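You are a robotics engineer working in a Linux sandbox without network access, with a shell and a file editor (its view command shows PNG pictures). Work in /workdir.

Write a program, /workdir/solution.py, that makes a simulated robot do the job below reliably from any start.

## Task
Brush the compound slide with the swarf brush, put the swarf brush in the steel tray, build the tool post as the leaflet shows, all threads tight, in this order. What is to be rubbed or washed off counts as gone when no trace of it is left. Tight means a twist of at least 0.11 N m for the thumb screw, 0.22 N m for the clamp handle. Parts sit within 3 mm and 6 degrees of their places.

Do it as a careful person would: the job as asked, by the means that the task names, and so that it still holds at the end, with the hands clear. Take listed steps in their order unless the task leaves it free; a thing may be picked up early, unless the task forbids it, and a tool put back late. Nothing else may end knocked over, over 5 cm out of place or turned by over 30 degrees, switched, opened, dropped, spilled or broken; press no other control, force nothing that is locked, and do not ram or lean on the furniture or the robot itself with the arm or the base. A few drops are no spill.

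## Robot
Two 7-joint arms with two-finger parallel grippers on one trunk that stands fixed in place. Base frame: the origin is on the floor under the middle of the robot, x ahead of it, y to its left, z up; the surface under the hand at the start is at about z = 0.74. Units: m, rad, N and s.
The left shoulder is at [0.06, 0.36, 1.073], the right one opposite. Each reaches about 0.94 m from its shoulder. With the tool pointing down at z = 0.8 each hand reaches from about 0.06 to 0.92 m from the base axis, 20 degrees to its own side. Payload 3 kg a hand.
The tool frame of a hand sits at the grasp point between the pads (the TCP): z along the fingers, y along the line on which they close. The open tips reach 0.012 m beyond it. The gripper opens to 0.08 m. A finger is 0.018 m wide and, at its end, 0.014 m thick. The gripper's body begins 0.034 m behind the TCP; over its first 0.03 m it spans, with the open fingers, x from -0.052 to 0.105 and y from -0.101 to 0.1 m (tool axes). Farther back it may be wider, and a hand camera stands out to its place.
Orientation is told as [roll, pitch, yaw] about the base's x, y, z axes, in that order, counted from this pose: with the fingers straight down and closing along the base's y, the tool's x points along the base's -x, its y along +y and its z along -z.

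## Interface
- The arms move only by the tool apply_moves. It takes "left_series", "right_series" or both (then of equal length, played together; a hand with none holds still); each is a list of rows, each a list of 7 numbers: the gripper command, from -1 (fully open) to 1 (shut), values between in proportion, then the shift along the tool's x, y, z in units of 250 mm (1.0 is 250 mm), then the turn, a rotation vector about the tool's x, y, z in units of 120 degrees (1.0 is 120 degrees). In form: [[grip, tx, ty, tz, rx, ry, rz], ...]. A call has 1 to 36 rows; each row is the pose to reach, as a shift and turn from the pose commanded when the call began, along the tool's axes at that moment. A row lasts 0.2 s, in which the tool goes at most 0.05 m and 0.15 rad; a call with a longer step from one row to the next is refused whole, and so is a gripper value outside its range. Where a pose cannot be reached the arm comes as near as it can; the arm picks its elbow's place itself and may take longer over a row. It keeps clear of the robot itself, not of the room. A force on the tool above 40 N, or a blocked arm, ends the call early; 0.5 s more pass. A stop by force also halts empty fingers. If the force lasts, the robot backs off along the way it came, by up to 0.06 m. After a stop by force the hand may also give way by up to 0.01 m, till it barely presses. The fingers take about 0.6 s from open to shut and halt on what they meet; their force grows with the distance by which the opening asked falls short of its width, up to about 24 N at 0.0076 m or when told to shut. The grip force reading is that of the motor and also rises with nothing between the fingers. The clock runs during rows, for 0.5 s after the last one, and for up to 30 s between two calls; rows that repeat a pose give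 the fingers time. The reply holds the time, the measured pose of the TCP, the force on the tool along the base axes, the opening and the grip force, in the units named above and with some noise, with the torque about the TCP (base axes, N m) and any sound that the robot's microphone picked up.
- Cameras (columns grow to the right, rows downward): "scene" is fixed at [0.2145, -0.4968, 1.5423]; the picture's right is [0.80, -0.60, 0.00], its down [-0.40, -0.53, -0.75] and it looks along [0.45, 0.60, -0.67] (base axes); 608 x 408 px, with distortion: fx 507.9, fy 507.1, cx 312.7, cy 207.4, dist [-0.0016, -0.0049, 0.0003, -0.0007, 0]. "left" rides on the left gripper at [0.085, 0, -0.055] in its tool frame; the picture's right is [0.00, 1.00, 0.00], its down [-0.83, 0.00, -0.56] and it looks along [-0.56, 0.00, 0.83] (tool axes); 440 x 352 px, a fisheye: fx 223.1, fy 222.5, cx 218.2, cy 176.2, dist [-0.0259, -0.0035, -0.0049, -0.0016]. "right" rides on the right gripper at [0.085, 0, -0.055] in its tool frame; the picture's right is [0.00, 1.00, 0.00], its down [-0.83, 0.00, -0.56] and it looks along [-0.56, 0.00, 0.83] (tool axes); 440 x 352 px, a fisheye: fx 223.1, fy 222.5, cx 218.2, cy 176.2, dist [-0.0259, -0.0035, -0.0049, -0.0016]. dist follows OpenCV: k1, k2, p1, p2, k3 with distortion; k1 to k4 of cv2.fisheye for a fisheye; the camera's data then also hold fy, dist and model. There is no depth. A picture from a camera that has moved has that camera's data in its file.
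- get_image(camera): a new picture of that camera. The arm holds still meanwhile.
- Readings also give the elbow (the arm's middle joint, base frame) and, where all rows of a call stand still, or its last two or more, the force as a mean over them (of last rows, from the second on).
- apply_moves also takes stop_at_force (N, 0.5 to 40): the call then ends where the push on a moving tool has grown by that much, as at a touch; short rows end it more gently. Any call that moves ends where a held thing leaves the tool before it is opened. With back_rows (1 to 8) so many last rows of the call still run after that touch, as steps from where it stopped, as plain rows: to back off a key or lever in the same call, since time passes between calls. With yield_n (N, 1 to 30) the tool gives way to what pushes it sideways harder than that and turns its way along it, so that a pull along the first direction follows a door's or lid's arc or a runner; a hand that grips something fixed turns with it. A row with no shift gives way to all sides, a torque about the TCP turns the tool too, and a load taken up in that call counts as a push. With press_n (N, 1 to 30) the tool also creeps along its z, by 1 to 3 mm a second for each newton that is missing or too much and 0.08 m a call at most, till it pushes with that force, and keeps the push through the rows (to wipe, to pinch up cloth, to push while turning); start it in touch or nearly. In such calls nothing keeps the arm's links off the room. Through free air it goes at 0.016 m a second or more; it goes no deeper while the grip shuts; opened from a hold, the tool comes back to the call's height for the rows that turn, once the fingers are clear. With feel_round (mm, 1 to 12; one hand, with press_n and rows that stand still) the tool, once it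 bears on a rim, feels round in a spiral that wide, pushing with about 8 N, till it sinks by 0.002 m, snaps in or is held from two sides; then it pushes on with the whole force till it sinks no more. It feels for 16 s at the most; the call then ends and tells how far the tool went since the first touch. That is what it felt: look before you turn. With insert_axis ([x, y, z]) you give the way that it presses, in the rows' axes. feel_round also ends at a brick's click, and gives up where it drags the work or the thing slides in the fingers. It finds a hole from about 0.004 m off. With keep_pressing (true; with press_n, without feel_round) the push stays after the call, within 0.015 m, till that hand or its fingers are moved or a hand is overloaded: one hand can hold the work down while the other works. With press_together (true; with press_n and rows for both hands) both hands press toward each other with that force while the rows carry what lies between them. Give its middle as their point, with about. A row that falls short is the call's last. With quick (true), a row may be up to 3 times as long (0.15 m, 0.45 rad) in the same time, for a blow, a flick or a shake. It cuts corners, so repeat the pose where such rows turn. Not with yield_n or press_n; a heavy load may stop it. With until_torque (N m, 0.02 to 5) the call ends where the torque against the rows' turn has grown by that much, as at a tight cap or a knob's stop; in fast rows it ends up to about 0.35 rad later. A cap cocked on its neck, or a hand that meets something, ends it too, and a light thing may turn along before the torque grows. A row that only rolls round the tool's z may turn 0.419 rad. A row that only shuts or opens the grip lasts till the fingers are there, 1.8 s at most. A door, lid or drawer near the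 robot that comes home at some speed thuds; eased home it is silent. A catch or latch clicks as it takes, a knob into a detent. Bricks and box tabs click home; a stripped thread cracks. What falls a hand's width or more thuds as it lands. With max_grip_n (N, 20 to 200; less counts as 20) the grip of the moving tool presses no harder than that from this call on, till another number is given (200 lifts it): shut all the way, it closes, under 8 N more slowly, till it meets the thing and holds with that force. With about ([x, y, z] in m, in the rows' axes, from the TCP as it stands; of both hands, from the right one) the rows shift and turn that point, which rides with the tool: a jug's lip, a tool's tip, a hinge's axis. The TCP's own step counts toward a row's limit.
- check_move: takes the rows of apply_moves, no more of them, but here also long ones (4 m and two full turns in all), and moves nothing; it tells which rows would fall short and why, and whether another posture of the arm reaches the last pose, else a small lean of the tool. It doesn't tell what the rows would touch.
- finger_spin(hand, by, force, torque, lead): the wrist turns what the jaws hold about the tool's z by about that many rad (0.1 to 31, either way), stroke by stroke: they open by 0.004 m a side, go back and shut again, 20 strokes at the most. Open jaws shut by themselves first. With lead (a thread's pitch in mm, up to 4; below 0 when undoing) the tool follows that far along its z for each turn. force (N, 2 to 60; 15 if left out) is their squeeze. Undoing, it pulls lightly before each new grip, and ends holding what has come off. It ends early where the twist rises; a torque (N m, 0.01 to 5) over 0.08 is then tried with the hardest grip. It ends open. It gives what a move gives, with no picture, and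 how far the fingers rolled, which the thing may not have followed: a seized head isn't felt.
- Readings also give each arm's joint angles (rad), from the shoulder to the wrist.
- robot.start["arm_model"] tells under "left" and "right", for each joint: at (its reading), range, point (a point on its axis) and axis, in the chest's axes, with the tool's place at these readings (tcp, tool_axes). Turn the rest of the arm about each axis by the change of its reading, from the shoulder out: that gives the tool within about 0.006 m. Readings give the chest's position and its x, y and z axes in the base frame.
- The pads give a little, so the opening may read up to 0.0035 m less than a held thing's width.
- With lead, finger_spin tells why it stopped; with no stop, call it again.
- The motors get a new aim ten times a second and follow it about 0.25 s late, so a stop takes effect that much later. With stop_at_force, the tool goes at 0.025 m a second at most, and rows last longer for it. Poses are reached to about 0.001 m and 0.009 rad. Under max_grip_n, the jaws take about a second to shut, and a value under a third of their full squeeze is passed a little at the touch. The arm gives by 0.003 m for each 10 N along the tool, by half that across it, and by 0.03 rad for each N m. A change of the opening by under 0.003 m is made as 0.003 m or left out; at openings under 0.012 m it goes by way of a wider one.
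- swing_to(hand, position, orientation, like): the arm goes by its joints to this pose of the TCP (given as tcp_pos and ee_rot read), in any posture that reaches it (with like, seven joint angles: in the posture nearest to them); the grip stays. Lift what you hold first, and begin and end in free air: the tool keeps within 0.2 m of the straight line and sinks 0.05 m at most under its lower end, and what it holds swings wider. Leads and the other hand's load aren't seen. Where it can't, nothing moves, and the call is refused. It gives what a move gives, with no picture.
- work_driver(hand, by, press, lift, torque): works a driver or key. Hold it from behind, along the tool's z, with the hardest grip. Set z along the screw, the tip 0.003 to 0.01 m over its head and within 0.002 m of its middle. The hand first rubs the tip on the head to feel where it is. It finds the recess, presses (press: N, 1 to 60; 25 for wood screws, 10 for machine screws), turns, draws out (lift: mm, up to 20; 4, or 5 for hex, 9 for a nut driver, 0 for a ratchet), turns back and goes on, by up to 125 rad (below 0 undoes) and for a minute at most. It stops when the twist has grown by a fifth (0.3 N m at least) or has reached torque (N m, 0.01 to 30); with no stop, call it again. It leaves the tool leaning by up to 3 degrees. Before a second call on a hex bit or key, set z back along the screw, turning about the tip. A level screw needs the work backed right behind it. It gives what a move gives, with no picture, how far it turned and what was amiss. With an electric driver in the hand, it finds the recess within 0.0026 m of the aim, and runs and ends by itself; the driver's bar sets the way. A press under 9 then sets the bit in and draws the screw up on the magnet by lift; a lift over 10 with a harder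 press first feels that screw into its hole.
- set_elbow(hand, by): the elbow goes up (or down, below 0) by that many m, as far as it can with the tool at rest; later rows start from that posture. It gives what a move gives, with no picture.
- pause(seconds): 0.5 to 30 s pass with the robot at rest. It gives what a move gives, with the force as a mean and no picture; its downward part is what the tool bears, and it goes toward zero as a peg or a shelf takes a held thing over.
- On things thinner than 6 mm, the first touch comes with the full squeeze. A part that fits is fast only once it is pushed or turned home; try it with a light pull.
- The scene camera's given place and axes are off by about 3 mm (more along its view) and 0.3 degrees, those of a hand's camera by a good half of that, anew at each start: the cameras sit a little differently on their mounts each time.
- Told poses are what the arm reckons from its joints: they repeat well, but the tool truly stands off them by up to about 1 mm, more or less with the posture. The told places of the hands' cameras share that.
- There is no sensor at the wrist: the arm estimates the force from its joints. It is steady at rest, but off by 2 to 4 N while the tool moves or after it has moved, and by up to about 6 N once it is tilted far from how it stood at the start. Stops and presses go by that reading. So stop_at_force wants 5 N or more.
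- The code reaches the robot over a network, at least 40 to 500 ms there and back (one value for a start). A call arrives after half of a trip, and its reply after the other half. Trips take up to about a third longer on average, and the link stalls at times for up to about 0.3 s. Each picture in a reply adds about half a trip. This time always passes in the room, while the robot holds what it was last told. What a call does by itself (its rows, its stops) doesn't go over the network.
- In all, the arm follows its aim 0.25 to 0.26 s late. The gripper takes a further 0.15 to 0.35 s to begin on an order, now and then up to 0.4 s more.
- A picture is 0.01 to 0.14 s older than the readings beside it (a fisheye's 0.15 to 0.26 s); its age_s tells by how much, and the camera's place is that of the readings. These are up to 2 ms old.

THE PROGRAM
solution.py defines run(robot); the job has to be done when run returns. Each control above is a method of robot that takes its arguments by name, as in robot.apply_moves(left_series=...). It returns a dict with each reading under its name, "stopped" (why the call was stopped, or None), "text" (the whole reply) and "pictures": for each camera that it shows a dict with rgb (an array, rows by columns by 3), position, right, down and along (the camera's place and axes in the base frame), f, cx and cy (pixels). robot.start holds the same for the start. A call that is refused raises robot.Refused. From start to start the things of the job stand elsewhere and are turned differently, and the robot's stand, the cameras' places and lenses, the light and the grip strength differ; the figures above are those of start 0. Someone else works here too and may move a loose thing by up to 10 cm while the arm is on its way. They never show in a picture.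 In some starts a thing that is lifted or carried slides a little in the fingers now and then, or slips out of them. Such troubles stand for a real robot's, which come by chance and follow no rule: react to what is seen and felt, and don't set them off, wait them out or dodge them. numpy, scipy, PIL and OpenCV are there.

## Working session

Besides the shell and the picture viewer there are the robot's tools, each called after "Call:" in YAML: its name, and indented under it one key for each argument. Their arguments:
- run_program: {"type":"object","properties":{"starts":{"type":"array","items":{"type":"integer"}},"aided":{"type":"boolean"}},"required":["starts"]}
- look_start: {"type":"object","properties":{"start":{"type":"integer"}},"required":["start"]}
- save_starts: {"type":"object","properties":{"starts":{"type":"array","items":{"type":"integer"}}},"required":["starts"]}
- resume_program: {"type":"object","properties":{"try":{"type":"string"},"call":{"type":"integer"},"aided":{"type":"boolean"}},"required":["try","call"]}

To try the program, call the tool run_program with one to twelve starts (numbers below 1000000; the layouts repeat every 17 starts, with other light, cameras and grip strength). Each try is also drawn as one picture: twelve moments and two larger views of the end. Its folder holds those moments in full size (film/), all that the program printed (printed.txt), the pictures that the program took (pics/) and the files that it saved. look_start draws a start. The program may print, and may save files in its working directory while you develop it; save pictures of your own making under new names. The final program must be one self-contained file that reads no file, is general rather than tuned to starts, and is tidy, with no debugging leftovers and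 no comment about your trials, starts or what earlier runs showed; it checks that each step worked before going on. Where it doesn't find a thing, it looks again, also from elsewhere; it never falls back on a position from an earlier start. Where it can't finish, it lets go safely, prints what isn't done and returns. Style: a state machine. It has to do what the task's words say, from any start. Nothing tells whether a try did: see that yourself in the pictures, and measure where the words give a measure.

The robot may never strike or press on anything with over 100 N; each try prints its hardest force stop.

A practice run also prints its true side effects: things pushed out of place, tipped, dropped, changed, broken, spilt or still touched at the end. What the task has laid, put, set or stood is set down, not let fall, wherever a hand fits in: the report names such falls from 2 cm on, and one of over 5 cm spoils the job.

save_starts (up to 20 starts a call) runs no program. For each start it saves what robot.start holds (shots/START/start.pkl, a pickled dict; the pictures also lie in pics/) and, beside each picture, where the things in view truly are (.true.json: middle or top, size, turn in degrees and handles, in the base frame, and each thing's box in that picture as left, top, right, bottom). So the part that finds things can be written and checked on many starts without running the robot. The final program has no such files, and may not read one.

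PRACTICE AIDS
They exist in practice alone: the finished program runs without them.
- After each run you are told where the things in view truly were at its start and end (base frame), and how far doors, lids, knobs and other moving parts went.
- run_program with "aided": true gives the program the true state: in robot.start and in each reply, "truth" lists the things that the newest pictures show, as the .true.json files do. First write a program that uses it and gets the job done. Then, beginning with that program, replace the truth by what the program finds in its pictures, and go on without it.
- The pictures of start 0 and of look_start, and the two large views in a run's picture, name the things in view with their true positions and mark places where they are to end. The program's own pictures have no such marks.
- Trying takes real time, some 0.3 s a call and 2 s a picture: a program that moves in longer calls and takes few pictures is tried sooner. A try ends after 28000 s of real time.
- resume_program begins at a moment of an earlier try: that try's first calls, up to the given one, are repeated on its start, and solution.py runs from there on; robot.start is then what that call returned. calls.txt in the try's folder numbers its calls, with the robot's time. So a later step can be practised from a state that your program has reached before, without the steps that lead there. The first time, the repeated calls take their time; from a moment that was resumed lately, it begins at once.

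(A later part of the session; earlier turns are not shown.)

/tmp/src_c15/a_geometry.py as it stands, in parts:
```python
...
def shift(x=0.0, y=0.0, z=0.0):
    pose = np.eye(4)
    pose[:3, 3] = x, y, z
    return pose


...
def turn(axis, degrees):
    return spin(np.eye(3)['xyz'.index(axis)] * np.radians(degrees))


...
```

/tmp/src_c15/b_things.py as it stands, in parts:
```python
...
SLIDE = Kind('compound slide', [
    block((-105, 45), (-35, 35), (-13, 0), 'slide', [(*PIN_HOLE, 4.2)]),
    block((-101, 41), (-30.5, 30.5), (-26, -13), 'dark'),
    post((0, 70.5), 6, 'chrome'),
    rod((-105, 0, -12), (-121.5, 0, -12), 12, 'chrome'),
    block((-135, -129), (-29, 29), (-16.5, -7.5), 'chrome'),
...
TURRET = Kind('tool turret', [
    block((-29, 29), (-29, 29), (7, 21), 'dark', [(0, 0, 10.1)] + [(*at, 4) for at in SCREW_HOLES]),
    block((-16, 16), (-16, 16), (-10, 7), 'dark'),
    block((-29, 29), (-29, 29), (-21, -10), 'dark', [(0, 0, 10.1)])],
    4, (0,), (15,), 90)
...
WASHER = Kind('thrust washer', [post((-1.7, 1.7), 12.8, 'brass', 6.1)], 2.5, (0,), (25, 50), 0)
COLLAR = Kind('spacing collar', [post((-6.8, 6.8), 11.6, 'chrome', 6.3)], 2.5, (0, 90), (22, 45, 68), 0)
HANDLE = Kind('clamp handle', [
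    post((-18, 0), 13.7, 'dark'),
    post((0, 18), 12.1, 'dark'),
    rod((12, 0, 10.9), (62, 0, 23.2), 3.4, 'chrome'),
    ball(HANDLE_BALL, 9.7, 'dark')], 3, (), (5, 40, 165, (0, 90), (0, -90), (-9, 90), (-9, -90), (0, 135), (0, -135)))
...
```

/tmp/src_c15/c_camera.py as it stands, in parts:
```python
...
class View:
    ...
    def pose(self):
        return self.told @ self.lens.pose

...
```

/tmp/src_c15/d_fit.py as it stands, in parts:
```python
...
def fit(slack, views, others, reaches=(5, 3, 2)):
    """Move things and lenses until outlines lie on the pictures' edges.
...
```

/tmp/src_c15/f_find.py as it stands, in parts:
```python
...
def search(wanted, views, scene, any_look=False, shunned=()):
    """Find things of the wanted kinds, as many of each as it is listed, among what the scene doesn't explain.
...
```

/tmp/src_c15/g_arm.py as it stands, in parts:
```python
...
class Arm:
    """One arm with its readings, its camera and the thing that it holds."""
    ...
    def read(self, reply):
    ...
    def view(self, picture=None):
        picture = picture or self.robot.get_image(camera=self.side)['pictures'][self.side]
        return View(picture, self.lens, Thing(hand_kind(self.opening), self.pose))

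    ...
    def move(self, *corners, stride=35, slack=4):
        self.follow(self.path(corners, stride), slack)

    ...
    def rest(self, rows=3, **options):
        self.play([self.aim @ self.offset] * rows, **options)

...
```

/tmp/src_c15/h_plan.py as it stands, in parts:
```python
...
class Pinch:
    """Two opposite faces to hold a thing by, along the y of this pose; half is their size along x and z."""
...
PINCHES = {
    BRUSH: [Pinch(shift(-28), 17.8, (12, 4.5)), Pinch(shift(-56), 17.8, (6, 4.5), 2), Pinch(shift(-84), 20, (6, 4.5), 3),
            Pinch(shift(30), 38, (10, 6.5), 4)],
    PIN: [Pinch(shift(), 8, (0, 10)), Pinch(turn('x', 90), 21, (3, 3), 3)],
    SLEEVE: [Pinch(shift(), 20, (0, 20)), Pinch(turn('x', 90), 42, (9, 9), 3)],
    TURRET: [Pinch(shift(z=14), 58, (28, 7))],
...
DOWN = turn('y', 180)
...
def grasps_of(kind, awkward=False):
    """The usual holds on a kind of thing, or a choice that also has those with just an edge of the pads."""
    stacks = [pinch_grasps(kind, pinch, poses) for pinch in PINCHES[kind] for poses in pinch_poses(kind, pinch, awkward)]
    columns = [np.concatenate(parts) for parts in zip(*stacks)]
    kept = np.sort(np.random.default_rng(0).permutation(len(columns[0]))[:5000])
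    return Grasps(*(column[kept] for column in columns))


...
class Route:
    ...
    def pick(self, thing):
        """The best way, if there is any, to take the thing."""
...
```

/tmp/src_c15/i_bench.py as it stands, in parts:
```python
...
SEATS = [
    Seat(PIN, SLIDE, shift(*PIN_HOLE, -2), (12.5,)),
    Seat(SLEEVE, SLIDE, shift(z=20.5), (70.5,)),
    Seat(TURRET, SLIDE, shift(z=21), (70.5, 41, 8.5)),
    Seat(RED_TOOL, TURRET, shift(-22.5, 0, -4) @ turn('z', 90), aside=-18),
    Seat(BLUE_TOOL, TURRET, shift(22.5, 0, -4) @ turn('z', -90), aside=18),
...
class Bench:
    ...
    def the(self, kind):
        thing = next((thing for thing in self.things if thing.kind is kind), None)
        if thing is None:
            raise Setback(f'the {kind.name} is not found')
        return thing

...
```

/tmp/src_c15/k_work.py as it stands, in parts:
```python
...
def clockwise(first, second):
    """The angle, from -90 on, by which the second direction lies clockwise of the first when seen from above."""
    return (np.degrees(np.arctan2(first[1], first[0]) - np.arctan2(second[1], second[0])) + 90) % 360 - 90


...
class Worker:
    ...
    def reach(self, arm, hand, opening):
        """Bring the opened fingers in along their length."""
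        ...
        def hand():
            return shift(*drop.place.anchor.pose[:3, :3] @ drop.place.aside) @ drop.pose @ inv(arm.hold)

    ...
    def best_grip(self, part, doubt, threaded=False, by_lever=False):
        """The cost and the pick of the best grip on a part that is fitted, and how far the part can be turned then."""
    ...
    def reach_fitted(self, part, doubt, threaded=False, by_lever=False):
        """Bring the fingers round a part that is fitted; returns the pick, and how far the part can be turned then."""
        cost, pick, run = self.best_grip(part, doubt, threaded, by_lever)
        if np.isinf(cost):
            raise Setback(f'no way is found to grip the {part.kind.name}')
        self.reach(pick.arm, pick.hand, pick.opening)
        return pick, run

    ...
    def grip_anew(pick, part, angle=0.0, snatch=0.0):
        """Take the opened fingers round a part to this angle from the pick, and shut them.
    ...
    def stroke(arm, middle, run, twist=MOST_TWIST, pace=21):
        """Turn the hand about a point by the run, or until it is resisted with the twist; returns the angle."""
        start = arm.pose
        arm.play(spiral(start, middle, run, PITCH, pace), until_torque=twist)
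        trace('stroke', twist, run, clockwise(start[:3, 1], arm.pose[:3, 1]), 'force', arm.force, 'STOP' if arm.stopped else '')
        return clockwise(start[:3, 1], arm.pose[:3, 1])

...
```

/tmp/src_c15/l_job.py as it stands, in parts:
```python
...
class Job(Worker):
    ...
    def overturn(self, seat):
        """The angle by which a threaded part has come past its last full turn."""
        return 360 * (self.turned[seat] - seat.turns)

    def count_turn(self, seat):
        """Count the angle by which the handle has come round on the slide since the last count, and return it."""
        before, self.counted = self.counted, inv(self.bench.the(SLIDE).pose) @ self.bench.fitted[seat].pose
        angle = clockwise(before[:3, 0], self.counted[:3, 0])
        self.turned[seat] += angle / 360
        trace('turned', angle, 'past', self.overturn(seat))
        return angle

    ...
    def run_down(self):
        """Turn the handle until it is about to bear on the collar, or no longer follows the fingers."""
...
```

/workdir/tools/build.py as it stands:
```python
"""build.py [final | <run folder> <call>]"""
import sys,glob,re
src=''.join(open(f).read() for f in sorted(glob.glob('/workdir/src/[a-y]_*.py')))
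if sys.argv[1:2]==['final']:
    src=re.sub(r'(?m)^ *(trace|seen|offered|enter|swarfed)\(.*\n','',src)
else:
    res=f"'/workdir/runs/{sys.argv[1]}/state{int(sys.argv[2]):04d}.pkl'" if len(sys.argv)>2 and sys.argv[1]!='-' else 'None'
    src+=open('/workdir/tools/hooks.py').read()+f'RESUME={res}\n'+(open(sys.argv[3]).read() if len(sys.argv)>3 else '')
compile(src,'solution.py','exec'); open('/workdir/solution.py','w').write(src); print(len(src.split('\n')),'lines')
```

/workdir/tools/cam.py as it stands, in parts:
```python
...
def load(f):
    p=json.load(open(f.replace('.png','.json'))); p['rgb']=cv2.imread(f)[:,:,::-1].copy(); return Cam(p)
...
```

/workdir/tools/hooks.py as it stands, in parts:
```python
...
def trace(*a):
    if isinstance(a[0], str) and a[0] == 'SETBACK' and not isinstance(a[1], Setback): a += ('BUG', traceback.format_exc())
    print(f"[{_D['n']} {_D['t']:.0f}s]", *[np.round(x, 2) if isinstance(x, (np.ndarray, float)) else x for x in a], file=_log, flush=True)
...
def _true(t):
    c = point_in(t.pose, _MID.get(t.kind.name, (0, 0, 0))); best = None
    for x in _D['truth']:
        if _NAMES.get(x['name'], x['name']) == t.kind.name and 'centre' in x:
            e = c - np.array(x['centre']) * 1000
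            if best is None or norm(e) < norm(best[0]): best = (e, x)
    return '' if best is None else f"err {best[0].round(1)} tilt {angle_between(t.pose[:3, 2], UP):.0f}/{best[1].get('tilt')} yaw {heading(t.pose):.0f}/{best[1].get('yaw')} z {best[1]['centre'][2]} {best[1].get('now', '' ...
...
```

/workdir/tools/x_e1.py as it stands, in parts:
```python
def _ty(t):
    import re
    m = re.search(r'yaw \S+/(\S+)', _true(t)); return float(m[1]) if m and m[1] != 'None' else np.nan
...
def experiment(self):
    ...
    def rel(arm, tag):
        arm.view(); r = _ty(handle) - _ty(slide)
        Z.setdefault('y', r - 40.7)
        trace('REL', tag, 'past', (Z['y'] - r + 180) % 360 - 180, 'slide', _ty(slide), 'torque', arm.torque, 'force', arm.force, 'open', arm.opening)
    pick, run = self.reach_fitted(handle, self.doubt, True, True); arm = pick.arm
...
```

```bash
cd /workdir; for r in 037_start43 037_start51 036_start65; do echo == $r; sed -n '/==== FIT clamp handle/,/==== CLAMP/p' runs/$r/log.txt | grep -E 'pick|sank|plan stroke|\] stroke|turned|grip clamp|pulled|drop' | cut -c1-190 | (head -9; echo ...; tail -12); done; for r in 046_start34 046_start65 046_start24 046_start30 045_start40; do echo == $r;  sed -n '/==== FIT clamp handle/,/==== RUN_D/p' runs/$r/log.txt | grep -E 'pick|sank|\] stroke|pulled|drop|peck' | cut -c1-190; done; grep -h 'REL [0-3] tighten' runs/03[67]*/log.txt runs/042*/log.txt | awk '{printf "%s ", $7}'
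```

```text
== 037_start43
[760 2020s] pick clamp handle right cost 2.21 at pick 0.16 flaw 0.24 arrival 1.64 tilt 17.38 grasp [-1.54 -1.08  9.42] [ 0.28  0.2  -0.94] 28.0 41.1
[767 2048s] pick clamp handle right cost 2.09 at pick 0.19 flaw 0.24 arrival 1.64 tilt 13.31 grasp [-1.54 -1.08  9.42] [ 0.28  0.2  -0.94] 28.0 41.1
[772 2059s] grip clamp handle 27.1 for 28.0 [-2.  -0.5  2.4]
[773 2061s] drop goal 1.69 [770.07  33.66 866.38] tilt 20.0 run 135 lift 0
[777 2073s] sank stopped in row 16  [ 0.48 -0.35 -0.36] [-2.6 -4.5  4.3] 27.1
[778 2077s] stroke 0.6 135 135.6 torque [ 0.22 -0.09  0.3 ] force [ 7.2  1.3 -1.2] 
[779 2079s] pulled True 4.9 [-1.1 -1.1 -2.5]
[785 2089s] plan stroke right 2.1 tilt 19.99 run 150 opening 41.1 [1.88 0.   9.42] 0.0
[790 2106s] grip clamp handle 27.2 [-1.1 -2.4  2.7]
...
== 037_start51
[727 1814s] pick clamp handle right cost 3.48 at pick 0.34 flaw 0.07 arrival 2.96 tilt 26.34 grasp [-4.5   0.   12.04] [ 0.5   0.   -0.87] 28.0 41.1
[735 1845s] pick clamp handle right cost 3.23 at pick 0.19 flaw 0.07 arrival 2.96 tilt 19.74 grasp [-4.5   0.   12.04] [ 0.5   0.   -0.87] 28.0 41.1
[740 1855s] grip clamp handle 26.9 for 28.0 [-2.   1.3 -0.7]
[741 1857s] drop goal 3.11 [768.85 134.74 866.35] tilt 30.07 run 60 lift 0
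[745 1869s] sank stopped in row 16  [ 0.44 -0.03 -0.07] [-1.7 -0.8 -3.6] 26.9
[746 1871s] stroke 0.6 60 59.9 torque [-0.18 -0.09 -0.04] force [ 2.4  3.5 -4.4] 
[747 1874s] pulled True 5.0 [-4.5  1.1 -5. ]
[751 1879s] plan stroke left 2.92 tilt 0.07 run 180 opening 41.1 [-0.    0.   -2.25] 180.0
[757 1901s] grip clamp handle 27.7 [ 1.1 -1.6  0. ]
...
== 036_start65
[879 2014s] pick clamp handle right cost 3.4 at pick 0.2 flaw 0.16 arrival 2.97 tilt 20.06 grasp [-6.    0.   14.64] [ 0.5   0.   -0.87] 28.0 41.1
[887 2044s] pick clamp handle right cost 3.34 at pick 0.19 flaw 0.16 arrival 2.97 tilt 19.7 grasp [-6.    0.   14.64] [ 0.5   0.   -0.87] 28.0 41.1
[892 2054s] grip clamp handle 26.2 for 28.0 [-0.2 -1.2 -1.1]
[893 2055s] drop goal 3.11 [770.9  135.99 866.4 ] tilt 29.98 run 75 lift 0
[897 2067s] sank stopped in row 17  [-0.2  -0.81  2.39] [ 0.4 -2.7 -2.4] 26.2
[898 2069s] stroke 0.6 75 75.06 torque [ 0.51 -0.28  0.04] force [-0.5 -2.4 -2.6] 
[899 2072s] pulled False 0.92 [ 0.  -0.9 -3.3]
[900 2076s] drop goal 3.07 [771.23 136.76 866.4 ] tilt 29.98 run 75 lift 0
[904 2084s] sank stopped in row 16  [0.06 0.12 3.69] [-0.8 -0.3 -1.2] 26.2
...
== 046_start34
[192 484s] pick clamp handle right cost 3.75 at pick 0.35 flaw 0.16 arrival 3.12 tilt 26.47 grasp [-6.    0.   -1.11] [ 0.5   0.   -0.87] 28.0 41.1
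[200 509s] pick clamp handle right cost 3.59 at pick 0.29 flaw 0.16 arrival 3.12 tilt 24.35 grasp [-6.    0.   -1.11] [ 0.5   0.   -0.87] 28.0 41.1
[206 523s] drop goal 3.29 [771.26 135.02 866.38] tilt 30.02 run 75 lift 0
[210 535s] sank stopped in row 15  [-0.29 -0.28 -0.2 ] [ 3.3  1.3 -4.3] 27.6
[211 538s] stroke 0.6 75 75.26 force [ 5.   2.5 -5.4] 
[212 540s] pulled True 4.9 [-0.2  0.8 -6.7]
== 046_start65
[188 413s] pick clamp handle right cost 3.83 at pick 0.37 flaw 0.16 arrival 3.1 tilt 26.56 grasp [-6.    0.   -1.11] [ 0.5   0.   -0.87] 28.0 41.1
[196 434s] pick clamp handle right cost 3.57 at pick 0.31 flaw 0.16 arrival 3.1 tilt 25.02 grasp [-6.    0.   -1.11] [ 0.5   0.   -0.87] 28.0 41.1
[202 446s] drop goal 3.28 [770.44 135.63 866.38] tilt 30.05 run 75 lift 0
[237 510s] pick clamp handle right cost 4.99 at pick 0.66 flaw 1.21 arrival 3.11 tilt 10.27 grasp [-3.7  -2.59  5.49] [ 0.49  0.35 -0.8 ] 28.0 41.1
[246 543s] pick clamp handle right cost 4.88 at pick 0.57 flaw 1.21 arrival 3.11 tilt 10.44 grasp [-3.7  -2.59  5.49] [ 0.49  0.35 -0.8 ] 28.0 41.1
[252 555s] drop goal 3.23 [770.68 135.19 866.38] tilt 37.05 run 90 lift 0
[256 566s] sank stopped in row 17  [-0.23 -0.37  0.28] [ 0.2 -0.6 -0.6] 27.5
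[257 569s] stroke 0.6 90 89.56 force [-4.6 -2.6 -2.2] 
[258 571s] pulled True 4.9 [-0.6  0.6 -3.9]
== 046_start24
[305 658s] pick clamp handle right cost 12.2 at pick 0.93 flaw 0.77 arrival inf tilt 11.57 grasp [  0.    7.5 -11.5] [-0. -1. -0.] 28.0 41.1
[313 686s] pick clamp handle right cost 12.21 at pick 0.0 flaw 0.82 arrival inf tilt 0.94 grasp [  1.87   8.8  -11.5 ] [-0.21 -0.98 -0.  ] 28.0 41.1
[319 699s] drop stop 11.57 [ 717.33 -192.43  768.44] tilt 15.06 run 0 lift 0
[323 710s] sank stopped in row 16  [ 0.07 -0.25  0.14] [-1.   0.3  1.5] 27.4
[325 713s] pick clamp handle left cost 5.96 at pick 1.22 flaw 0.73 arrival 3.98 tilt 30.13 grasp [ 0.    6.5  -7.75] [-0.   -0.87 -0.5 ] 28.0 41.1
[333 743s] pick clamp handle left cost 6.18 at pick 1.45 flaw 0.73 arrival 3.98 tilt 28.21 grasp [ 0.    6.5  -7.75] [-0.   -0.87 -0.5 ] 28.0 41.1
[339 754s] drop goal 4.09 [770.59 135.81 866.37] tilt 60.05 run 75 lift 0
[343 765s] sank stopped in row 13  [-0.07 -0.07  1.41] [1.4 1.7 0.1] 27.8
[344 768s] stroke 0.6 75 75.54 force [ 4.8 -0.7  1.2] 
[345 770s] pulled True 5.01 [ 2.3 -0.1 -0.9]
== 046_start30
[161 370s] pick clamp handle right cost 7.12 at pick 0.6 flaw 0.65 arrival 5.83 tilt 34.73 grasp [ 1.35  6.35 -7.75] [-0.18 -0.85 -0.5 ] 28.0 41.1
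[168 394s] pick clamp handle right cost 7.11 at pick 0.63 flaw 0.65 arrival 5.83 tilt 35.57 grasp [ 1.35  6.35 -7.75] [-0.18 -0.85 -0.5 ] 28.0 41.1
[174 407s] drop goal 6.05 [770.22  84.22 866.38] tilt 60.02 run 45 lift 0
[178 419s] sank stopped in row 13  [ 0.03  0.62 -0.36] [ 3.7 -0.7  0.9] 27.6
[179 421s] stroke 0.6 45 44.84 force [ 7.8  0.1 -1.2] 
[180 423s] pulled True 4.9 [ 4.2 -1.7 -0.6]
== 045_start40
[207 523s] pick clamp handle left cost 4.02 at pick 1.87 flaw 0.4 arrival 1.74 tilt 27.03 grasp [-4.91  3.44 14.64] [ 0.41 -0.29 -0.87] 28.0 41.1
[214 547s] pick clamp handle left cost 4.13 at pick 1.48 flaw 0.33 arrival 2.31 tilt 32.08 grasp [-2.71  1.9  17.14] [ 0.49 -0.35 -0.8 ] 28.0 41.1
[252 640s] pick clamp handle right cost 12.31 at pick 2.89 flaw 1.21 arrival 7.88 tilt 36.94 grasp [-1.23  5.78 -8.13] [ 0.16 -0.77 -0.62] 28.0 41.1
[260 682s] pick clamp handle right cost 13.29 at pick 4.37 flaw 1.19 arrival 7.73 tilt 39.17 grasp [-1.29  6.05 -3.23] [ 0.16 -0.77 -0.62] 28.0 41.1
[266 725s] drop goal 7.93 [833.29 130.12 866.37] tilt 52.05 run 30 lift 0
[270 738s] sank stopped in row 17  [ 0.45  0.19 -0.93] [-0.9  1.8  2.2] 27.3
[271 740s] stroke 0.6 30 30.23 force [ 1.   4.1 -0.5] 
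[272 742s] pulled True 5.0 [-2.2  2.8 -4.7]
16.0 32.0 28.0 26.0 36.0 37.0 37.0 36.0 28.0 27.0 27.0 33.0 34.0 34.0 33.0 37.0 29.0 32.0 29.0 28.0 34.0 34.0 35.0 35.0 34.0 33.0 35.0 34.0 31.0 31.0 32.0 30.0 42.0 47.0 46.0 40.0 43.0 42.0 42.0 41.0 26.0 28.0 29.0 28.0 33.0 32.0 31.0 30.0 
```

```bash
cd /workdir; for r in 037_start43 037_start51 036_start65 036_start44 044_start59; do echo == $r; sed -n '/==== FIT clamp handle/,/==== CLAMP/p' runs/$r/log.txt | grep -E 'plan stroke|\] stroke|turned' | cut -c1-190 | tail -9; done; for r in runs/03[234]*; do echo $r; grep -E 'turned' $r/log.txt | tail -3; done
```

```text
== 037_start43
[845 2247s] plan stroke left 0.92 tilt 0.1 run 180 opening 41.1 [-0.    0.    3.25] 0.0
[853 2271s] stroke 0.6 180 179.69 torque [ 0.03  0.22 -0.08] force [ 2.  -0.7  1. ] 
[857 2277s] turned 181.21 past -284.72
[857 2277s] plan stroke left 0.92 tilt 0.13 run 180 opening 41.1 [-0.    0.   -0.75] 180.0
[865 2300s] stroke 0.6 180 180.26 torque [0.22 0.06 0.1 ] force [ 5.3 -4.7  0.8] 
[869 2306s] turned 177.88 past -106.84
[869 2306s] plan stroke left 0.92 tilt 0.14 run 180 opening 41.1 [-0.    0.    3.25] 0.0
[876 2328s] stroke 0.6 131.84 131.72 torque [0.11 0.13 0.06] force [ 0.4 -4.   3.1] 
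[880 2334s] turned 130.29 past 23.45
== 037_start51
[813 2034s] plan stroke left 0.92 tilt 0.09 run 180 opening 41.1 [-0.    0.    3.25] 0.0
[821 2058s] stroke 0.6 180 180.38 torque [-0.05  0.06  0.06] force [ 3.8  0.6 -0.2] 
[825 2063s] turned 181.39 past -296.45
[825 2063s] plan stroke left 0.92 tilt 0.11 run 180 opening 41.1 [-0.    0.   -0.75] 180.0
[833 2087s] stroke 0.6 180 180.32 torque [ 0.01  0.16 -0.05] force [6.1 0.9 1.6] 
[837 2093s] turned 179.09 past -117.36
[837 2093s] plan stroke left 0.92 tilt 0.12 run 180 opening 41.1 [-0.    0.    3.25] 0.0
[844 2115s] stroke 0.6 142.36 142.44 torque [-0.09  0.04  0.26] force [ 4.1 -0.6  0.1] 
[848 2120s] turned 144.02 past 26.66
== 036_start65
[974 2240s] plan stroke left 0.92 tilt 0.05 run 180 opening 41.1 [-0.    0.    3.25] 0.0
[982 2262s] stroke 0.6 180 180.08 torque [0.09 0.28 0.24] force [ 3.2 -4.   0.5] 
[986 2267s] turned 179.56 past -286.36
[986 2267s] plan stroke left 0.92 tilt 0.07 run 180 opening 41.1 [-0.    0.   -0.75] 180.0
[994 2289s] stroke 0.6 180 180.37 torque [0.22 0.09 0.23] force [ 2.6 -5.7  0.3] 
[998 2294s] turned 180.57 past -105.79
[998 2294s] plan stroke left 0.92 tilt 0.07 run 180 opening 41.1 [-0.    0.    3.25] 0.0
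[1005 2314s] stroke 0.6 130.79 131.09 torque [0.13 0.03 0.19] force [ 4.7 -3.3 -1.3] 
[1009 2319s] turned 132.54 past 26.74
== 036_start44
[816 1905s] plan stroke left 0.92 tilt 0.08 run 180 opening 41.1 [-0.    0.    3.25] 0.0
[824 1928s] stroke 0.6 180 180.38 torque [-0.15  0.08 -0.09] force [5.4 1.1 1.2] 
[828 1933s] turned 180.31 past -297.39
[828 1933s] plan stroke left 0.92 tilt 0.11 run 180 opening 41.1 [-0.    0.   -0.75] 180.0
[836 1956s] stroke 0.6 180 180.38 torque [-0.1   0.11  0.16] force [5.3 4.8 1.6] 
[840 1962s] turned 180.61 past -116.78
[840 1962s] plan stroke left 0.92 tilt 0.11 run 180 opening 41.1 [-0.    0.    3.25] 0.0
[847 1982s] stroke 0.6 141.78 141.81 torque [-0.01  0.07  0.29] force [0.5 3.9 0.1] 
[851 1987s] turned 140.35 past 23.57
== 044_start59
[1796 3980s] plan stroke left inf tilt 5.03 run 0 opening 22.0 [-0.26  0.    2.99] 180.0
[1796 3980s] plan stroke left 0.11 tilt 12.0 run 0 opening 31.1 [-1.14  0.    5.38] 180.0
[1796 3980s] plan stroke left 0.07 tilt 11.96 run 0 opening 31.1 [-0.62  0.    2.93] 180.0
[1811 4009s] plan stroke left inf tilt 36.96 run 0 opening 62.0 [ 4.51  0.   16.49] 180.0
[1811 4009s] plan stroke left 0.07 tilt 11.96 run 0 opening 31.1 [-0.62  0.    2.93] 180.0
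[1811 4009s] plan stroke left 1.05 tilt 5.04 run 0 opening 31.1 [0.78 0.   8.97] 180.0
[1811 4009s] plan stroke left inf tilt 5.04 run 0 opening 22.0 [-0.26  0.    2.99] 180.0
[1811 4009s] plan stroke left 0.11 tilt 12.01 run 0 opening 31.1 [-1.14  0.    5.38] 180.0
[1811 4009s] plan stroke left 0.07 tilt 11.96 run 0 opening 31.1 [-0.62  0.    2.93] 180.0
runs/032_start40
runs/032_start41
runs/032_start42
runs/032_start45
runs/032_start46
runs/032_start47
runs/032_start48
runs/032_start49
runs/033_start37
runs/033_start39
runs/033_start57
runs/033_start65
runs/034_start37
runs/034_start39
runs/034_start57
runs/034_start65
```

```bash
cd /workdir; python3 - <<'E'
import pickle
def views(r):
    f=open(f'/workdir/runs/{r}/views.pkl','rb'); out=[]
    while True:
        try: out.append(pickle.load(f))
        except EOFError: return out
v=views('048_start34')
for x in v[-1]['truth']:
    if x['name'] in('clamp handle','spacing collar','thrust washer','tool turret','compound slide'): print(x)
for r in ['046_start34','046_start65','046_start24','046_start30','045_start40','045_start57','037_start43','037_start51','036_start65']:
    try: v=views(r)
    except Exception as e: print(r,e); continue
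    last=None; s=[]
    for w in v:
        h=[x for x in w['truth'] if x['name']=='clamp handle']
        if h and h[0]['centre'][2]>0.86 and h[0]['centre'][2]<0.878:
            k=(h[0]['centre'][2],h[0].get('yaw'))
            if last is None or k[0]!=last[0] or abs(k[1]-last[1])>3: s.append(f"{k[0]*1000:.1f}@{k[1]:.0f}")
            last=k
    print(r,' '.join(s))
E
```

```text
{'name': 'compound slide', 'centre': [0.77, 0.074, 0.803], 'size': [0.211, 0.07, 0.097], 'yaw': -90.0, 'tilt': 0, 'foot_top_z': [0.755, 0.852]}
{'name': 'tool turret', 'centre': [0.77, 0.134, 0.802], 'size': [0.058, 0.058, 0.042], 'yaw': 180.0, 'tilt': 0, 'foot_top_z': [0.781, 0.823]}
{'name': 'thrust washer', 'centre': [0.77, 0.134, 0.825], 'size': [0.026, 0.026, 0.004], 'yaw': -62.0, 'tilt': 0, 'foot_top_z': [0.823, 0.827]}
{'name': 'spacing collar', 'centre': [0.771, 0.134, 0.834], 'size': [0.024, 0.024, 0.014], 'yaw': -88.0, 'tilt': 0, 'foot_top_z': [0.827, 0.841]}
{'name': 'clamp handle', 'centre': [0.791, 0.16, 0.868], 'size': [0.094, 0.028, 0.054], 'yaw': 51.0, 'tilt': 0, 'foot_top_z': [0.841, 0.895]}
046_start34 875.0@0 874.0@-180 873.0@0 872.0@180 871.0@0 870.0@179 869.0@-1 869.0@179 868.0@115 868.0@56 868.0@51
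046_start65 875.0@-44 874.0@136 873.0@-45 872.0@135 871.0@-45 870.0@135 869.0@-45 868.0@134 868.0@22 868.0@16
046_start24 875.0@90 874.0@-91 873.0@89 872.0@-91 871.0@88 870.0@-92 869.0@88 869.0@-93 868.0@-160 868.0@139 868.0@135
046_start30 875.0@150 874.0@45 874.0@-60 873.0@-165 872.0@14 872.0@-166 871.0@14 870.0@-166 869.0@13 868.0@-126 868.0@176 868.0@170
045_start40 875.0@97 874.0@-54 874.0@-128 873.0@127 873.0@53 872.0@-52 872.0@-125 871.0@84 871.0@-66 870.0@129 869.0@54 869.0@-96 868.0@-170 868.0@123 868.0@87 868.0@81 868.0@73
045_start57 874.0@-54 874.0@-130 874.0@125 873.0@50 873.0@-55 872.0@-130 872.0@124 871.0@49 871.0@-56 871.0@-130 870.0@125 870.0@50 869.0@-55 869.0@-130 868.0@125 868.0@65 868.0@14 868.0@10
037_start43 874.0@-75 874.0@135 873.0@-15 872.0@166 871.0@-15 870.0@165 869.0@-15 869.0@166 868.0@36 868.0@10
037_start51 875.0@0 874.0@180 873.0@-1 872.0@179 871.0@-1 870.0@179 869.0@-1 869.0@179 868.0@37 868.0@11
036_start65 875.0@2 874.0@-179 873.0@1 872.0@-179 871.0@1 870.0@-178 869.0@2 869.0@-178 868.0@51 868.0@39
```

```bash
cd /workdir; python3 - <<'E'
s=open('tools/x_e0.txt').read()
s=s.replace("'open', arm.opening)","'open', arm.opening, 'collar', _ty(self.bench.the(COLLAR)), 'washer', _ty(self.bench.the(WASHER)), 'turret', _ty(self.bench.the(TURRET)))")
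open('tools/x_e0.txt','w').write(s)
open('tools/x_e1.py','w').write(s+'''    pick, run = self.reach_fitted(handle, self.doubt, True); arm = pick.arm
    pick.hand = shift(z=3) @ pick.hand; arm.move(pick.hand)
    rel(arm, 'reached')
    self.grip_anew(pick, handle)
    for a in (30, 10, 5, 5, 5, 5, 5, 5, 5):
        self.stroke(arm, handle.place, a, 2, pace=5); arm.rest(); rel(arm, f'hand {clockwise(pick.hand[:3, 1], arm.pose[:3, 1]) - 40.7:.1f}')
    for a in (-5, -5, -5, -10, -20):
        self.stroke(arm, handle.place, a, 2, pace=5); arm.rest(); rel(arm, f'back {clockwise(pick.hand[:3, 1], arm.pose[:3, 1]) - 40.7:.1f}')
    arm.move(shift(z=1.5) @ arm.pose)
    for a in (20, 10, 5, 5, 5, 5):
        self.stroke(arm, handle.place, a, 2, pace=5); arm.rest(); rel(arm, f'pull {clockwise(pick.hand[:3, 1], arm.pose[:3, 1]) - 40.7:.1f}')
''')
E
python3 tools/build.py 046_start34 320 tools/x_e1.py
```

```text
2716 lines
```

Call:
resume_program:
  try: "046_start34"
  call: 320
  aided: true

```text
start 34: the program ran to its end; ended at 911 s after 68 calls; force stops 0; side effects: post handle is still touched; picture: runs/049_start34/film.png
truly, at the start (base frame, m): swarf brush middle [0.66, 0.3, 0.768], turned -90.0 degrees; compound slide middle [0.77, 0.074, 0.803], turned -90.0 degrees; post tray top [0.745, 0.437, 0.759], turned -90.0 degrees; index pin middle [0.626, -0.073, 0.765], turned -56.0 degrees; centre sleeve middle [0.771, -0.24, 0.776], turned 130.0 degrees; tool turret middle [0.853, 0.29, 0.776], turned -174.0 degrees; blue turning tool middle [0.783, 0.347, 0.768], turned -90.0 degrees; red turning tool middle [0.782, -0.085, 0.768], turned 90.0 degrees; thrust washer middle [0.66, -0.143, 0.764], turned -90.0 degrees; spacing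 collar middle [0.66, -0.232, 0.762], turned -120.0 degrees; thumb screw middle [0.871, -0.027, 0.762], turned -71.0 degrees; thumb screw middle [0.599, -0.172, 0.756], turned 123.0 degrees; thumb screw middle [0.628, 0.019, 0.762], turned 149.0 degrees; thumb screw middle [0.749, 0.269, 0.762], turned 117.0 degrees; clamp handle middle [0.8, -0.16, 0.781], turned 0.0 degrees; green brush bristles middle [0.66, 0.199, 0.769], turned to 0.6 degrees (shut 0.0, open 50.0)
truly, at the end (base frame, m): swarf brush middle [0.66, 0.3, 0.768], turned -90.0 degrees; compound slide middle [0.77, 0.074, 0.803], turned -90.0 degrees; post tray top [0.745, 0.436, 0.759], turned -90.0 degrees; tool turret middle [0.77, 0.134, 0.802], turned 180.0 degrees; blue turning tool middle [0.783, 0.346, 0.768], turned -90.0 degrees; red turning tool middle [0.782, -0.086, 0.768], turned 90.0 degrees; thrust washer middle [0.77, 0.134, 0.825], turned -62.0 degrees; spacing collar middle [0.771, 0.134, 0.834], turned -88.0 degrees; thumb screw middle [0.871, -0.027, 0.762], turned -71.0 degrees; thumb screw middle [0.659, 0.136, 0.776], turned -159.0 degrees; thumb screw middle [0.628, 0.018, 0.762], turned 148.0 degrees; thumb screw middle [0.749, 0.269, 0.762], turned 117.0 degrees; clamp handle middle [0.787, 0.163, 0.868], turned 60.0 degrees; tool post board middle [0.745, 0.114, 0.755], turned -90.0 degrees; green brush bristles middle [0.66, 0.199, 0.769], turned to 0.6 degrees (shut 0.0, open 50.0); leaflet middle [1.011, 0.062, 0.873], turned -87.0 degrees
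truly, parts that move: green brush bristles turns from 0 (shut) to 50 (open) degrees: 0.6 at the start, 0.6 to 0.6 on the way, 0.6 at the end
```

```bash
cd /workdir; grep -v '\] stroke' runs/049_start34/log.txt | cut -c1-220
```

```text
[320 0s] plan stroke left 1.36 tilt 11.98 run 180 opening 41.1 [ 0.   0.  -0.5] 145.0
[324 833s] reached  [-0.02  0.67 -0.14]
[326 834s] REL reached past -40.7 slide -90.0 torque [-0.22  0.09 -0.05] force [ 0.4  0.3 -0.2] open 40.6 collar -87.0 washer -61.0 turret 180.0
[327 837s] grip clamp handle 27.6 [ 3.8  0.3 -0.3]
[330 841s] REL hand -10.7 past -10.7 slide -90.0 torque [-0.09  0.07  0.02] force [ 3.2  1.6 -0.4] open 27.6 collar -87.0 washer -61.0 turret 180.0
[333 845s] REL hand -0.8 past -0.7 slide -90.0 torque [ 0.01 -0.02 -0.06] force [-0.4 -0.2  0.6] open 27.6 collar -87.0 washer -61.0 turret 180.0
[336 848s] REL hand 4.1 past 4.3 slide -90.0 torque [-0.07  0.08  0.01] force [ 0.8 -0.5  0.8] open 27.6 collar -87.0 washer -61.0 turret 180.0
[339 852s] REL hand 8.8 past 8.3 slide -90.0 torque [-0.13 -0.02  0.04] force [-0.1 -0.2  0.1] open 27.6 collar -87.0 washer -61.0 turret 180.0
[342 855s] REL hand 13.6 past 10.3 slide -90.0 torque [-0.09  0.04  0.04] force [0.1 0.6 0.1] open 27.6 collar -87.0 washer -61.0 turret 180.0
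[345 859s] REL hand 18.4 past 12.3 slide -90.0 torque [-0.03  0.01  0.08] force [1.  0.4 1.4] open 27.6 collar -87.0 washer -61.0 turret 180.0
[348 862s] REL hand 23.4 past 13.3 slide -90.0 torque [-0.22  0.06  0.25] force [-0.3  1.2  0.6] open 27.6 collar -87.0 washer -61.0 turret 180.0
[351 866s] REL hand 28.1 past 13.3 slide -90.0 torque [-0.22 -0.04  0.15] force [0.5 2.6 0.8] open 27.6 collar -87.0 washer -61.0 turret 180.0
[354 869s] REL hand 33.2 past 13.3 slide -90.0 torque [ 0.04  0.08 -0.02] force [-0.4  2.3  1.5] open 27.6 collar -87.0 washer -61.0 turret 180.0
[357 873s] REL back 28.8 past 9.3 slide -90.0 torque [ 0.07  0.06 -0.05] force [-0.7  2.3  1.5] open 27.6 collar -87.0 washer -61.0 turret 180.0
[360 876s] REL back 24.0 past 4.3 slide -90.0 torque [-0.13 -0.07  0.09] force [-0.9  1.6  0.4] open 27.6 collar -87.0 washer -61.0 turret 180.0
[363 880s] REL back 19.0 past -0.7 slide -90.0 torque [-0.04  0.07  0.03] force [-1.   2.2 -0.1] open 27.6 collar -87.0 washer -61.0 turret 180.0
[366 883s] REL back 9.2 past -10.7 slide -90.0 torque [-0.14  0.07  0.02] force [ 1.2 -0.3  0.3] open 27.6 collar -87.0 washer -61.0 turret 180.0
[369 887s] REL back -10.8 past -30.7 slide -90.0 torque [-0.15  0.04 -0.09] force [1.6 0.1 0.4] open 27.6 collar -87.0 washer -61.0 turret 180.0
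[373 893s] REL pull 9.3 past -10.7 slide -90.0 torque [-0.1  -0.01 -0.01] force [-1.6  2.1 -0.3] open 27.6 collar -87.0 washer -61.0 turret 180.0
[376 896s] REL pull 19.3 past -0.7 slide -90.0 torque [-0.28 -0.18  0.04] force [-3.1  4.3 -0.6] open 27.6 collar -87.0 washer -61.0 turret 180.0
[379 900s] REL pull 24.4 past 4.3 slide -90.0 torque [-0.04 -0.13  0.09] force [-2.9  4.2  0.6] open 27.6 collar -87.0 washer -61.0 turret 180.0
[382 903s] REL pull 29.0 past 9.3 slide -90.0 torque [-0.15 -0.01  0.09] force [-2.2  3.5  0. ] open 27.6 collar -87.0 washer -61.0 turret 180.0
[385 907s] REL pull 33.9 past 11.3 slide -90.0 torque [-0.24 -0.11  0.18] force [ 1.4  2.8 -0.5] open 27.6 collar -88.0 washer -61.0 turret 180.0
[388 910s] REL pull 38.6 past 14.3 slide -90.0 torque [-0.22 -0.15  0.33] force [-2.4  3.8 -0.5] open 27.6 collar -88.0 washer -62.0 turret 180.0
[388 910s] END real 330s
```

```bash
cd /workdir; grep -A2 "HANDLE: \[Pinch" /tmp/src_c14/h_plan.py; cat > tools/x_e2.py <<'E'
def _ty(t):
    import re
    m = re.search(r'yaw \S+/(\S+)', _true(t)); return float(m[1]) if m and m[1] != 'None' else np.nan
_read = Arm.read
def _read2(self, reply):
    _read(self, reply); self.torque = np.array(reply[f'{self.side}_wrist_torque'])
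Arm.read = _read2
OLD = True
def experiment(self):
    new = PINCHES[HANDLE]
    if OLD: PINCHES[HANDLE] = [Pinch(shift(z=9) @ turn('z', angle), 28, (0, 7), abs(angle) / 150) for angle in (0, 35, -35)]; grasps_of.cache_clear()
    self.fit()
    PINCHES[HANDLE] = new; grasps_of.cache_clear()
    seat = SEATS[-1]; handle = self.bench.fitted[seat]; slide = self.bench.the(SLIDE)
    self.count_turn(seat); y0 = _ty(handle) - _ty(slide) + 360 * self.turned[seat]
    def rel(arm, tag):
        arm.view(); r = _ty(handle) - _ty(slide)
        trace('REL', tag, 'past', (y0 - r + 180) % 360 - 180, 'slide', _ty(slide), 'torque', arm.torque, 'force', arm.force, 'open', arm.opening, 'collar', _ty(self.bench.the(COLLAR)), 'washer', _ty(self.bench.the(WASHER)), 'turret', _ty(self.bench.the(TURRET)))
    self.run_down()
    pick, run = self.reach_fitted(handle, self.doubt, True); arm = pick.arm
    self.grip_anew(pick, handle); o = self.overturn(seat)
    for a in (-o, 10, 10, 10, 10, 10):
        self.stroke(arm, handle.place, a, 0.8, pace=5); rel(arm, f'hand {clockwise(pick.hand[:3, 1], arm.pose[:3, 1]) + o:.1f}')
        if arm.stopped: break
E
python3 tools/build.py 046_start34 192 tools/x_e2.py
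```

```text
    HANDLE: [Pinch(turn('z', angle), 28, (0, 17), abs(angle) / 150) for angle in (0, 35, -35, 65, -65, 78, -78, 90)]
    + [Pinch(turn('x', 90), 36, (10, 10), 3)],
    LEVER: [Pinch(shift(*HANDLE_BALL) @ turn('z', angle), 26, (3, 3), abs(angle) / 15) for angle in (0, 15, -15, 28, -28)],
2715 lines
```

Call:
resume_program:
  try: "046_start34"
  call: 192
  aided: true

```text
start 34: the program ran to its end; ended at 842 s after 138 calls; force stops 0; side effects: post handle is still touched; picture: runs/050_start34/film.png
truly, at the start (base frame, m): swarf brush middle [0.66, 0.3, 0.768], turned -90.0 degrees; compound slide middle [0.77, 0.074, 0.803], turned -90.0 degrees; post tray top [0.745, 0.437, 0.759], turned -90.0 degrees; index pin middle [0.626, -0.073, 0.765], turned -56.0 degrees; centre sleeve middle [0.771, -0.24, 0.776], turned 130.0 degrees; tool turret middle [0.853, 0.29, 0.776], turned -174.0 degrees; blue turning tool middle [0.783, 0.347, 0.768], turned -90.0 degrees; red turning tool middle [0.782, -0.085, 0.768], turned 90.0 degrees; thrust washer middle [0.66, -0.143, 0.764], turned -90.0 degrees; spacing collar middle [0.66, -0.232, 0.762], turned -120.0 degrees; thumb screw middle [0.871, -0.027, 0.762], turned -71.0 degrees; thumb screw middle [0.599, -0.172, 0.756], turned 123.0 degrees; thumb screw middle [0.628, 0.019, 0.762], turned 149.0 degrees; thumb screw middle [0.749, 0.269, 0.762], turned 117.0 degrees; clamp handle middle [0.8, -0.16, 0.781], turned 0.0 degrees; green brush bristles middle [0.66, 0.199, 0.769], turned to 0.6 degrees (shut 0.0, open 50.0)
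truly, at the end (base frame, m): swarf brush middle [0.66, 0.3, 0.768], turned -90.0 degrees; compound slide middle [0.77, 0.074, 0.803], turned -90.0 degrees; post tray top [0.745, 0.437, 0.759], turned -90.0 degrees; tool turret middle [0.77, 0.134, 0.802], turned 180.0 degrees; blue turning tool middle [0.783, 0.347, 0.768], turned -90.0 degrees; red turning tool middle [0.782, -0.085, 0.768], turned 90.0 degrees; thrust washer middle [0.771, 0.134, 0.825], turned -64.0 degrees; spacing collar middle [0.771, 0.134, 0.834], turned -90.0 degrees; thumb screw middle [0.871, -0.027, 0.762], turned -71.0 degrees; thumb screw middle [0.659, 0.136, 0.776], turned -159.0 degrees; thumb screw middle [0.628, 0.018, 0.762], turned 149.0 degrees; thumb screw middle [0.749, 0.269, 0.762], turned 117.0 degrees; clamp handle middle [0.799, 0.15, 0.868], turned 29.0 degrees; tool post board middle [0.745, 0.115, 0.755], turned -90.0 degrees; green brush bristles middle [0.66, 0.199, 0.769], turned to 0.6 degrees (shut 0.0, open 50.0); leaflet middle [1.011, 0.062, 0.873], turned -87.0 degrees
truly, parts that move: green brush bristles turns from 0 (shut) to 50 (open) degrees: 0.6 at the start, 0.6 to 0.6 on the way, 0.6 at the end
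```

```bash
cd /workdir; grep -E 'REL|pick|sank|pulled|turned|Error|Setback' runs/050_start34/log.txt | cut -c1-220
```

```text
[192 0s] pick clamp handle right cost 3.63 at pick 0.35 flaw 0.13 arrival 3.03 tilt 26.47 grasp [-5.25  0.   14.59] [ 0.5   0.   -0.87] 28.0 41.1
[200 508s] pick clamp handle right cost 3.46 at pick 0.29 flaw 0.13 arrival 3.03 tilt 24.17 grasp [-5.25  0.   14.59] [ 0.5   0.   -0.87] 28.0 41.1
[210 534s] sank stopped in row 15  [-0.47  0.07 -0.29] [ 3.2  0.9 -1.8] 26.2
[212 539s] pulled True 4.9 [ 0.2 -0.1 -6.3]
[216 545s] turned 74.56 past -1365.44
[216 545s] turned 0.0 past -1365.44
[230 586s] turned 180.36 past -1185.09
[242 618s] turned 181.8 past -1003.29
[254 650s] turned 179.36 past -823.93
[266 682s] turned 181.56 past -642.37
[278 714s] turned 178.76 past -463.61
[290 747s] turned 177.99 past -285.62
[302 779s] turned 182.87 past -102.75
[313 808s] turned 60.86 past -41.89
[320 830s] REL hand -0.0 past 1.56 slide -90.0 torque [-0.32 -0.08  0.15] force [0.1 0.8 0.8] open 27.6 collar -87.0 washer -61.0 turret 180.0
[322 832s] REL hand 9.9 past 11.56 slide -90.0 torque [-0.26  0.02  0.21] force [-0.9  0.7  0.7] open 27.6 collar -87.0 washer -62.0 turret 180.0
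[324 834s] REL hand 19.9 past 21.56 slide -90.0 torque [-0.27 -0.06  0.12] force [ 0.   0.6 -0.1] open 27.6 collar -88.0 washer -62.0 turret 180.0
[326 837s] REL hand 29.6 past 27.56 slide -90.0 torque [-0.24  0.    0.12] force [ 0.1  1.1 -0.5] open 27.6 collar -88.0 washer -62.0 turret 180.0
[328 839s] REL hand 39.1 past 36.56 slide -90.0 torque [-0.12  0.14  0.32] force [0.7 0.9 0.2] open 27.6 collar -89.0 washer -63.0 turret 180.0
[330 841s] REL hand 48.5 past 45.56 slide -90.0 torque [-0.12  0.11  0.37] force [-3.5  0.   2.1] open 27.6 collar -90.0 washer -64.0 turret 180.0
```

```bash
cd /workdir; cat > /tmp/zz.py <<'E'
import pickle,sys
def views(r):
    f=open(f'/workdir/runs/{r}/views.pkl','rb'); out=[]
    while True:
        try: out.append(pickle.load(f))
        except EOFError: return out
for r in sys.argv[1:]:
    v=views(r)
    last=None; s=[]
    for w in v:
        h=[x for x in w['truth'] if x['name']=='clamp handle']
        if h and h[0]['centre'][2]>0.86 and h[0]['centre'][2]<0.878:
            h=h[0]; k=(h['centre'][2],h.get('yaw'),*h['foot_top_z'])
            if last is None or k[0]!=last[0] or k[2:]!=last[2:] or abs(k[1]-last[1])>3: s.append(f"{k[2]*1000:.0f}/{k[0]*1000:.0f}/{k[3]*1000:.0f}@{k[1]:.0f}")
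            last=k
    print(r,' '.join(s))
E
python3 /tmp/zz.py 050_start34 046_start34 046_start24 046_start30 046_start65 037_start43 037_start51 036_start65 045_start40 045_start57
```

```text
050_start34 848/875/902@0 847/874/901@180 846/873/900@-1 845/872/899@179 844/871/898@-2 843/870/897@178 842/869/896@-2 841/869/896@178 841/868/895@115 841/868/895@73 841/868/895@63 841/868/895@53 841/868/895@47 841/868/895@38 841/868/895@29
046_start34 848/875/902@0 847/874/901@-180 846/873/900@0 845/872/899@180 844/871/898@0 843/870/897@179 842/869/896@-1 841/869/896@179 841/868/895@115 841/868/895@56 841/868/895@51
046_start24 848/875/902@90 847/874/901@-91 846/873/900@89 845/872/899@-91 844/871/898@88 843/870/897@-92 842/869/896@88 841/869/896@-93 841/868/895@-160 841/868/895@139 841/868/895@135
046_start30 848/875/902@150 847/874/901@45 847/874/901@-60 846/873/900@-165 845/872/899@14 844/872/899@-166 844/871/898@14 843/870/897@-166 842/869/896@13 841/868/895@-126 841/868/895@176 841/868/895@170
046_start65 848/875/902@-44 847/874/901@136 846/873/900@-45 845/872/899@135 844/871/898@-45 843/870/897@135 842/869/896@-45 841/868/896@134 841/868/895@22 841/868/895@16
037_start43 847/874/901@-75 847/874/901@135 846/873/900@-15 845/872/899@166 844/871/898@-15 843/870/897@165 842/869/896@-15 841/869/896@166 841/868/895@36 841/868/895@10
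037_start51 848/875/902@0 847/874/901@180 846/873/900@-1 845/872/899@179 844/871/898@-1 843/870/897@179 842/869/897@-1 842/869/896@179 841/868/895@37 841/868/895@11
036_start65 848/875/902@2 847/874/901@-179 846/873/900@1 845/872/899@-179 844/871/898@1 843/870/897@-178 842/869/896@2 841/869/896@-178 841/868/895@51 841/868/895@39
045_start40 848/875/902@97 847/874/901@-54 847/874/901@-128 846/873/900@127 846/873/900@53 845/872/899@-52 845/872/899@-125 844/871/898@84 844/871/898@-66 843/870/897@129 842/869/896@54 842/869/896@-96 841/868/895@-170 841/868/895@123 841/868/895@87 841/868/895@81 841/868/895@73
045_start57 847/874/901@-54 847/874/901@-130 846/874/901@125 846/873/900@50 846/873/900@-55 845/872/899@-130 845/872/899@124 844/871/899@49 844/871/898@-56 844/871/898@-130 843/870/897@125 843/870/897@50 842/869/896@-55 842/869/896@-130 841/868/895@125 841/868/895@65 841/868/895@14 841/868/895@10
```

```bash
cd /workdir; tail -22 runs/050_start34/log.txt | cut -c1-200; ls -l --time-style=full-iso runs/050_start34/pics | tail -16 | awk '{print $7,$9}'; ls -l --time-style=full-iso runs/049_start34/pics | grep png | awk '{print $7,$9}'
```

```text
[309 802s] stroke 0.6 62.75 62.91 force [ 0.6 -0.3  0.6] 
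[313 808s] confirm compound slide 0.69 0.73 [ 0.06  0.41 -0.    0.    0.    0.02]
[313 808s]      truth compound slide err [0.7 0.4 0.2] tilt 0/0 yaw 90/-90.0 z 0.803 
[313 808s] seat clamp handle 0.5 0.35 [-0.08 -0.03 -0.06  0.03 -0.13  2.05]
[313 808s]      truth clamp handle err [-0.8 -0.2  0.4] tilt 0/0 yaw 117/115.0 z 0.868 
[313 808s] turned 60.86 past -41.89
[313 808s] plan stroke left 1.43 tilt 4.97 run 180 opening 41.1 [ 0.39 -0.27 -6.02] 145.0
[317 825s] reached  [0.51 0.33 0.62]
[318 828s] grip clamp handle 27.6 [-4.   0.8  1.9]
[319 830s] stroke 0.8 41.89 41.88 force [0.1 0.8 0.8] 
[320 830s] REL hand -0.0 past 1.56 slide -90.0 torque [-0.32 -0.08  0.15] force [0.1 0.8 0.8] open 27.6 collar -87.0 washer -61.0 turret 180.0
[321 832s] stroke 0.8 10 9.91 force [-0.9  0.7  0.7] 
[322 832s] REL hand 9.9 past 11.56 slide -90.0 torque [-0.26  0.02  0.21] force [-0.9  0.7  0.7] open 27.6 collar -87.0 washer -62.0 turret 180.0
[323 834s] stroke 0.8 10 10.02 force [ 0.   0.6 -0.1] 
[324 834s] REL hand 19.9 past 21.56 slide -90.0 torque [-0.27 -0.06  0.12] force [ 0.   0.6 -0.1] open 27.6 collar -88.0 washer -62.0 turret 180.0
[325 837s] stroke 0.8 10 9.68 force [ 0.1  1.1 -0.5] 
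[326 837s] REL hand 29.6 past 27.56 slide -90.0 torque [-0.24  0.    0.12] force [ 0.1  1.1 -0.5] open 27.6 collar -88.0 washer -62.0 turret 180.0
[327 839s] stroke 0.8 10 9.57 force [0.7 0.9 0.2] 
[328 839s] REL hand 39.1 past 36.56 slide -90.0 torque [-0.12  0.14  0.32] force [0.7 0.9 0.2] open 27.6 collar -89.0 washer -63.0 turret 180.0
[329 841s] stroke 0.8 10 9.34 force [-3.5  0.   2.1] 
[330 841s] REL hand 48.5 past 45.56 slide -90.0 torque [-0.12  0.11  0.37] force [-3.5  0.   2.1] open 27.6 collar -90.0 washer -64.0 turret 180.0
[330 841s] END real 1004s
00:00:00.000000000 350_left.json
00:00:00.000000000 350_left.png
00:00:00.000000000 361_left.json
00:00:00.000000000 361_left.png
00:00:00.000000000 369_left.json
00:00:00.000000000 369_left.png
00:00:00.000000000 371_left.json
00:00:00.000000000 371_left.png
00:00:00.000000000 373_left.json
00:00:00.000000000 373_left.png
00:00:00.000000000 375_left.json
00:00:00.000000000 375_left.png
00:00:00.000000000 377_left.json
00:00:00.000000000 377_left.png
00:00:00.000000000 379_left.json
00:00:00.000000000 379_left.png
00:00:00.000000000 370_left.png
00:00:00.000000000 376_left.png
00:00:00.000000000 380_left.png
00:00:00.000000000 383_left.png
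00:00:00.000000000 386_left.png
00:00:00.000000000 389_left.png
00:00:00.000000000 392_left.png
00:00:00.000000000 395_left.png
00:00:00.000000000 399_left.png
00:00:00.000000000 402_left.png
00:00:00.000000000 405_left.png
00:00:00.000000000 408_left.png
00:00:00.000000000 411_left.png
00:00:00.000000000 414_left.png
00:00:00.000000000 417_left.png
00:00:00.000000000 420_left.png
00:00:00.000000000 424_left.png
00:00:00.000000000 427_left.png
00:00:00.000000000 430_left.png
00:00:00.000000000 433_left.png
00:00:00.000000000 436_left.png
00:00:00.000000000 440_left.png
```

```bash
cd /workdir; python3 - <<'E'
s=open('tools/x_e0.txt').read()
s=s.replace("'collar', _ty","f'{time.time() - _D[\"t0\"]:.0f}s', 'collar', _ty")
open('tools/x_e0.txt','w').write(s)
open('tools/x_e1.py','w').write(s+'''    _, pick, run = self.best_grip(handle, self.doubt, True); arm = pick.arm
    pick.hand = handle.pose @ shift(z=-6) @ turn('z', 145 + 180) @ DOWN
    self.reach(arm, pick.hand, pick.opening)
    rel(arm, 'reached')
    self.grip_anew(pick, handle)
    for a in (41, 10, 10, 10, 10):
        self.stroke(arm, handle.place, a, 0.8, pace=5); rel(arm, f'hand {clockwise(pick.hand[:3, 1], arm.pose[:3, 1]) - 40.7:.1f}')
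        if arm.stopped: break
''')
E
python3 tools/build.py 046_start34 320 tools/x_e1.py
```

```text
2713 lines
```

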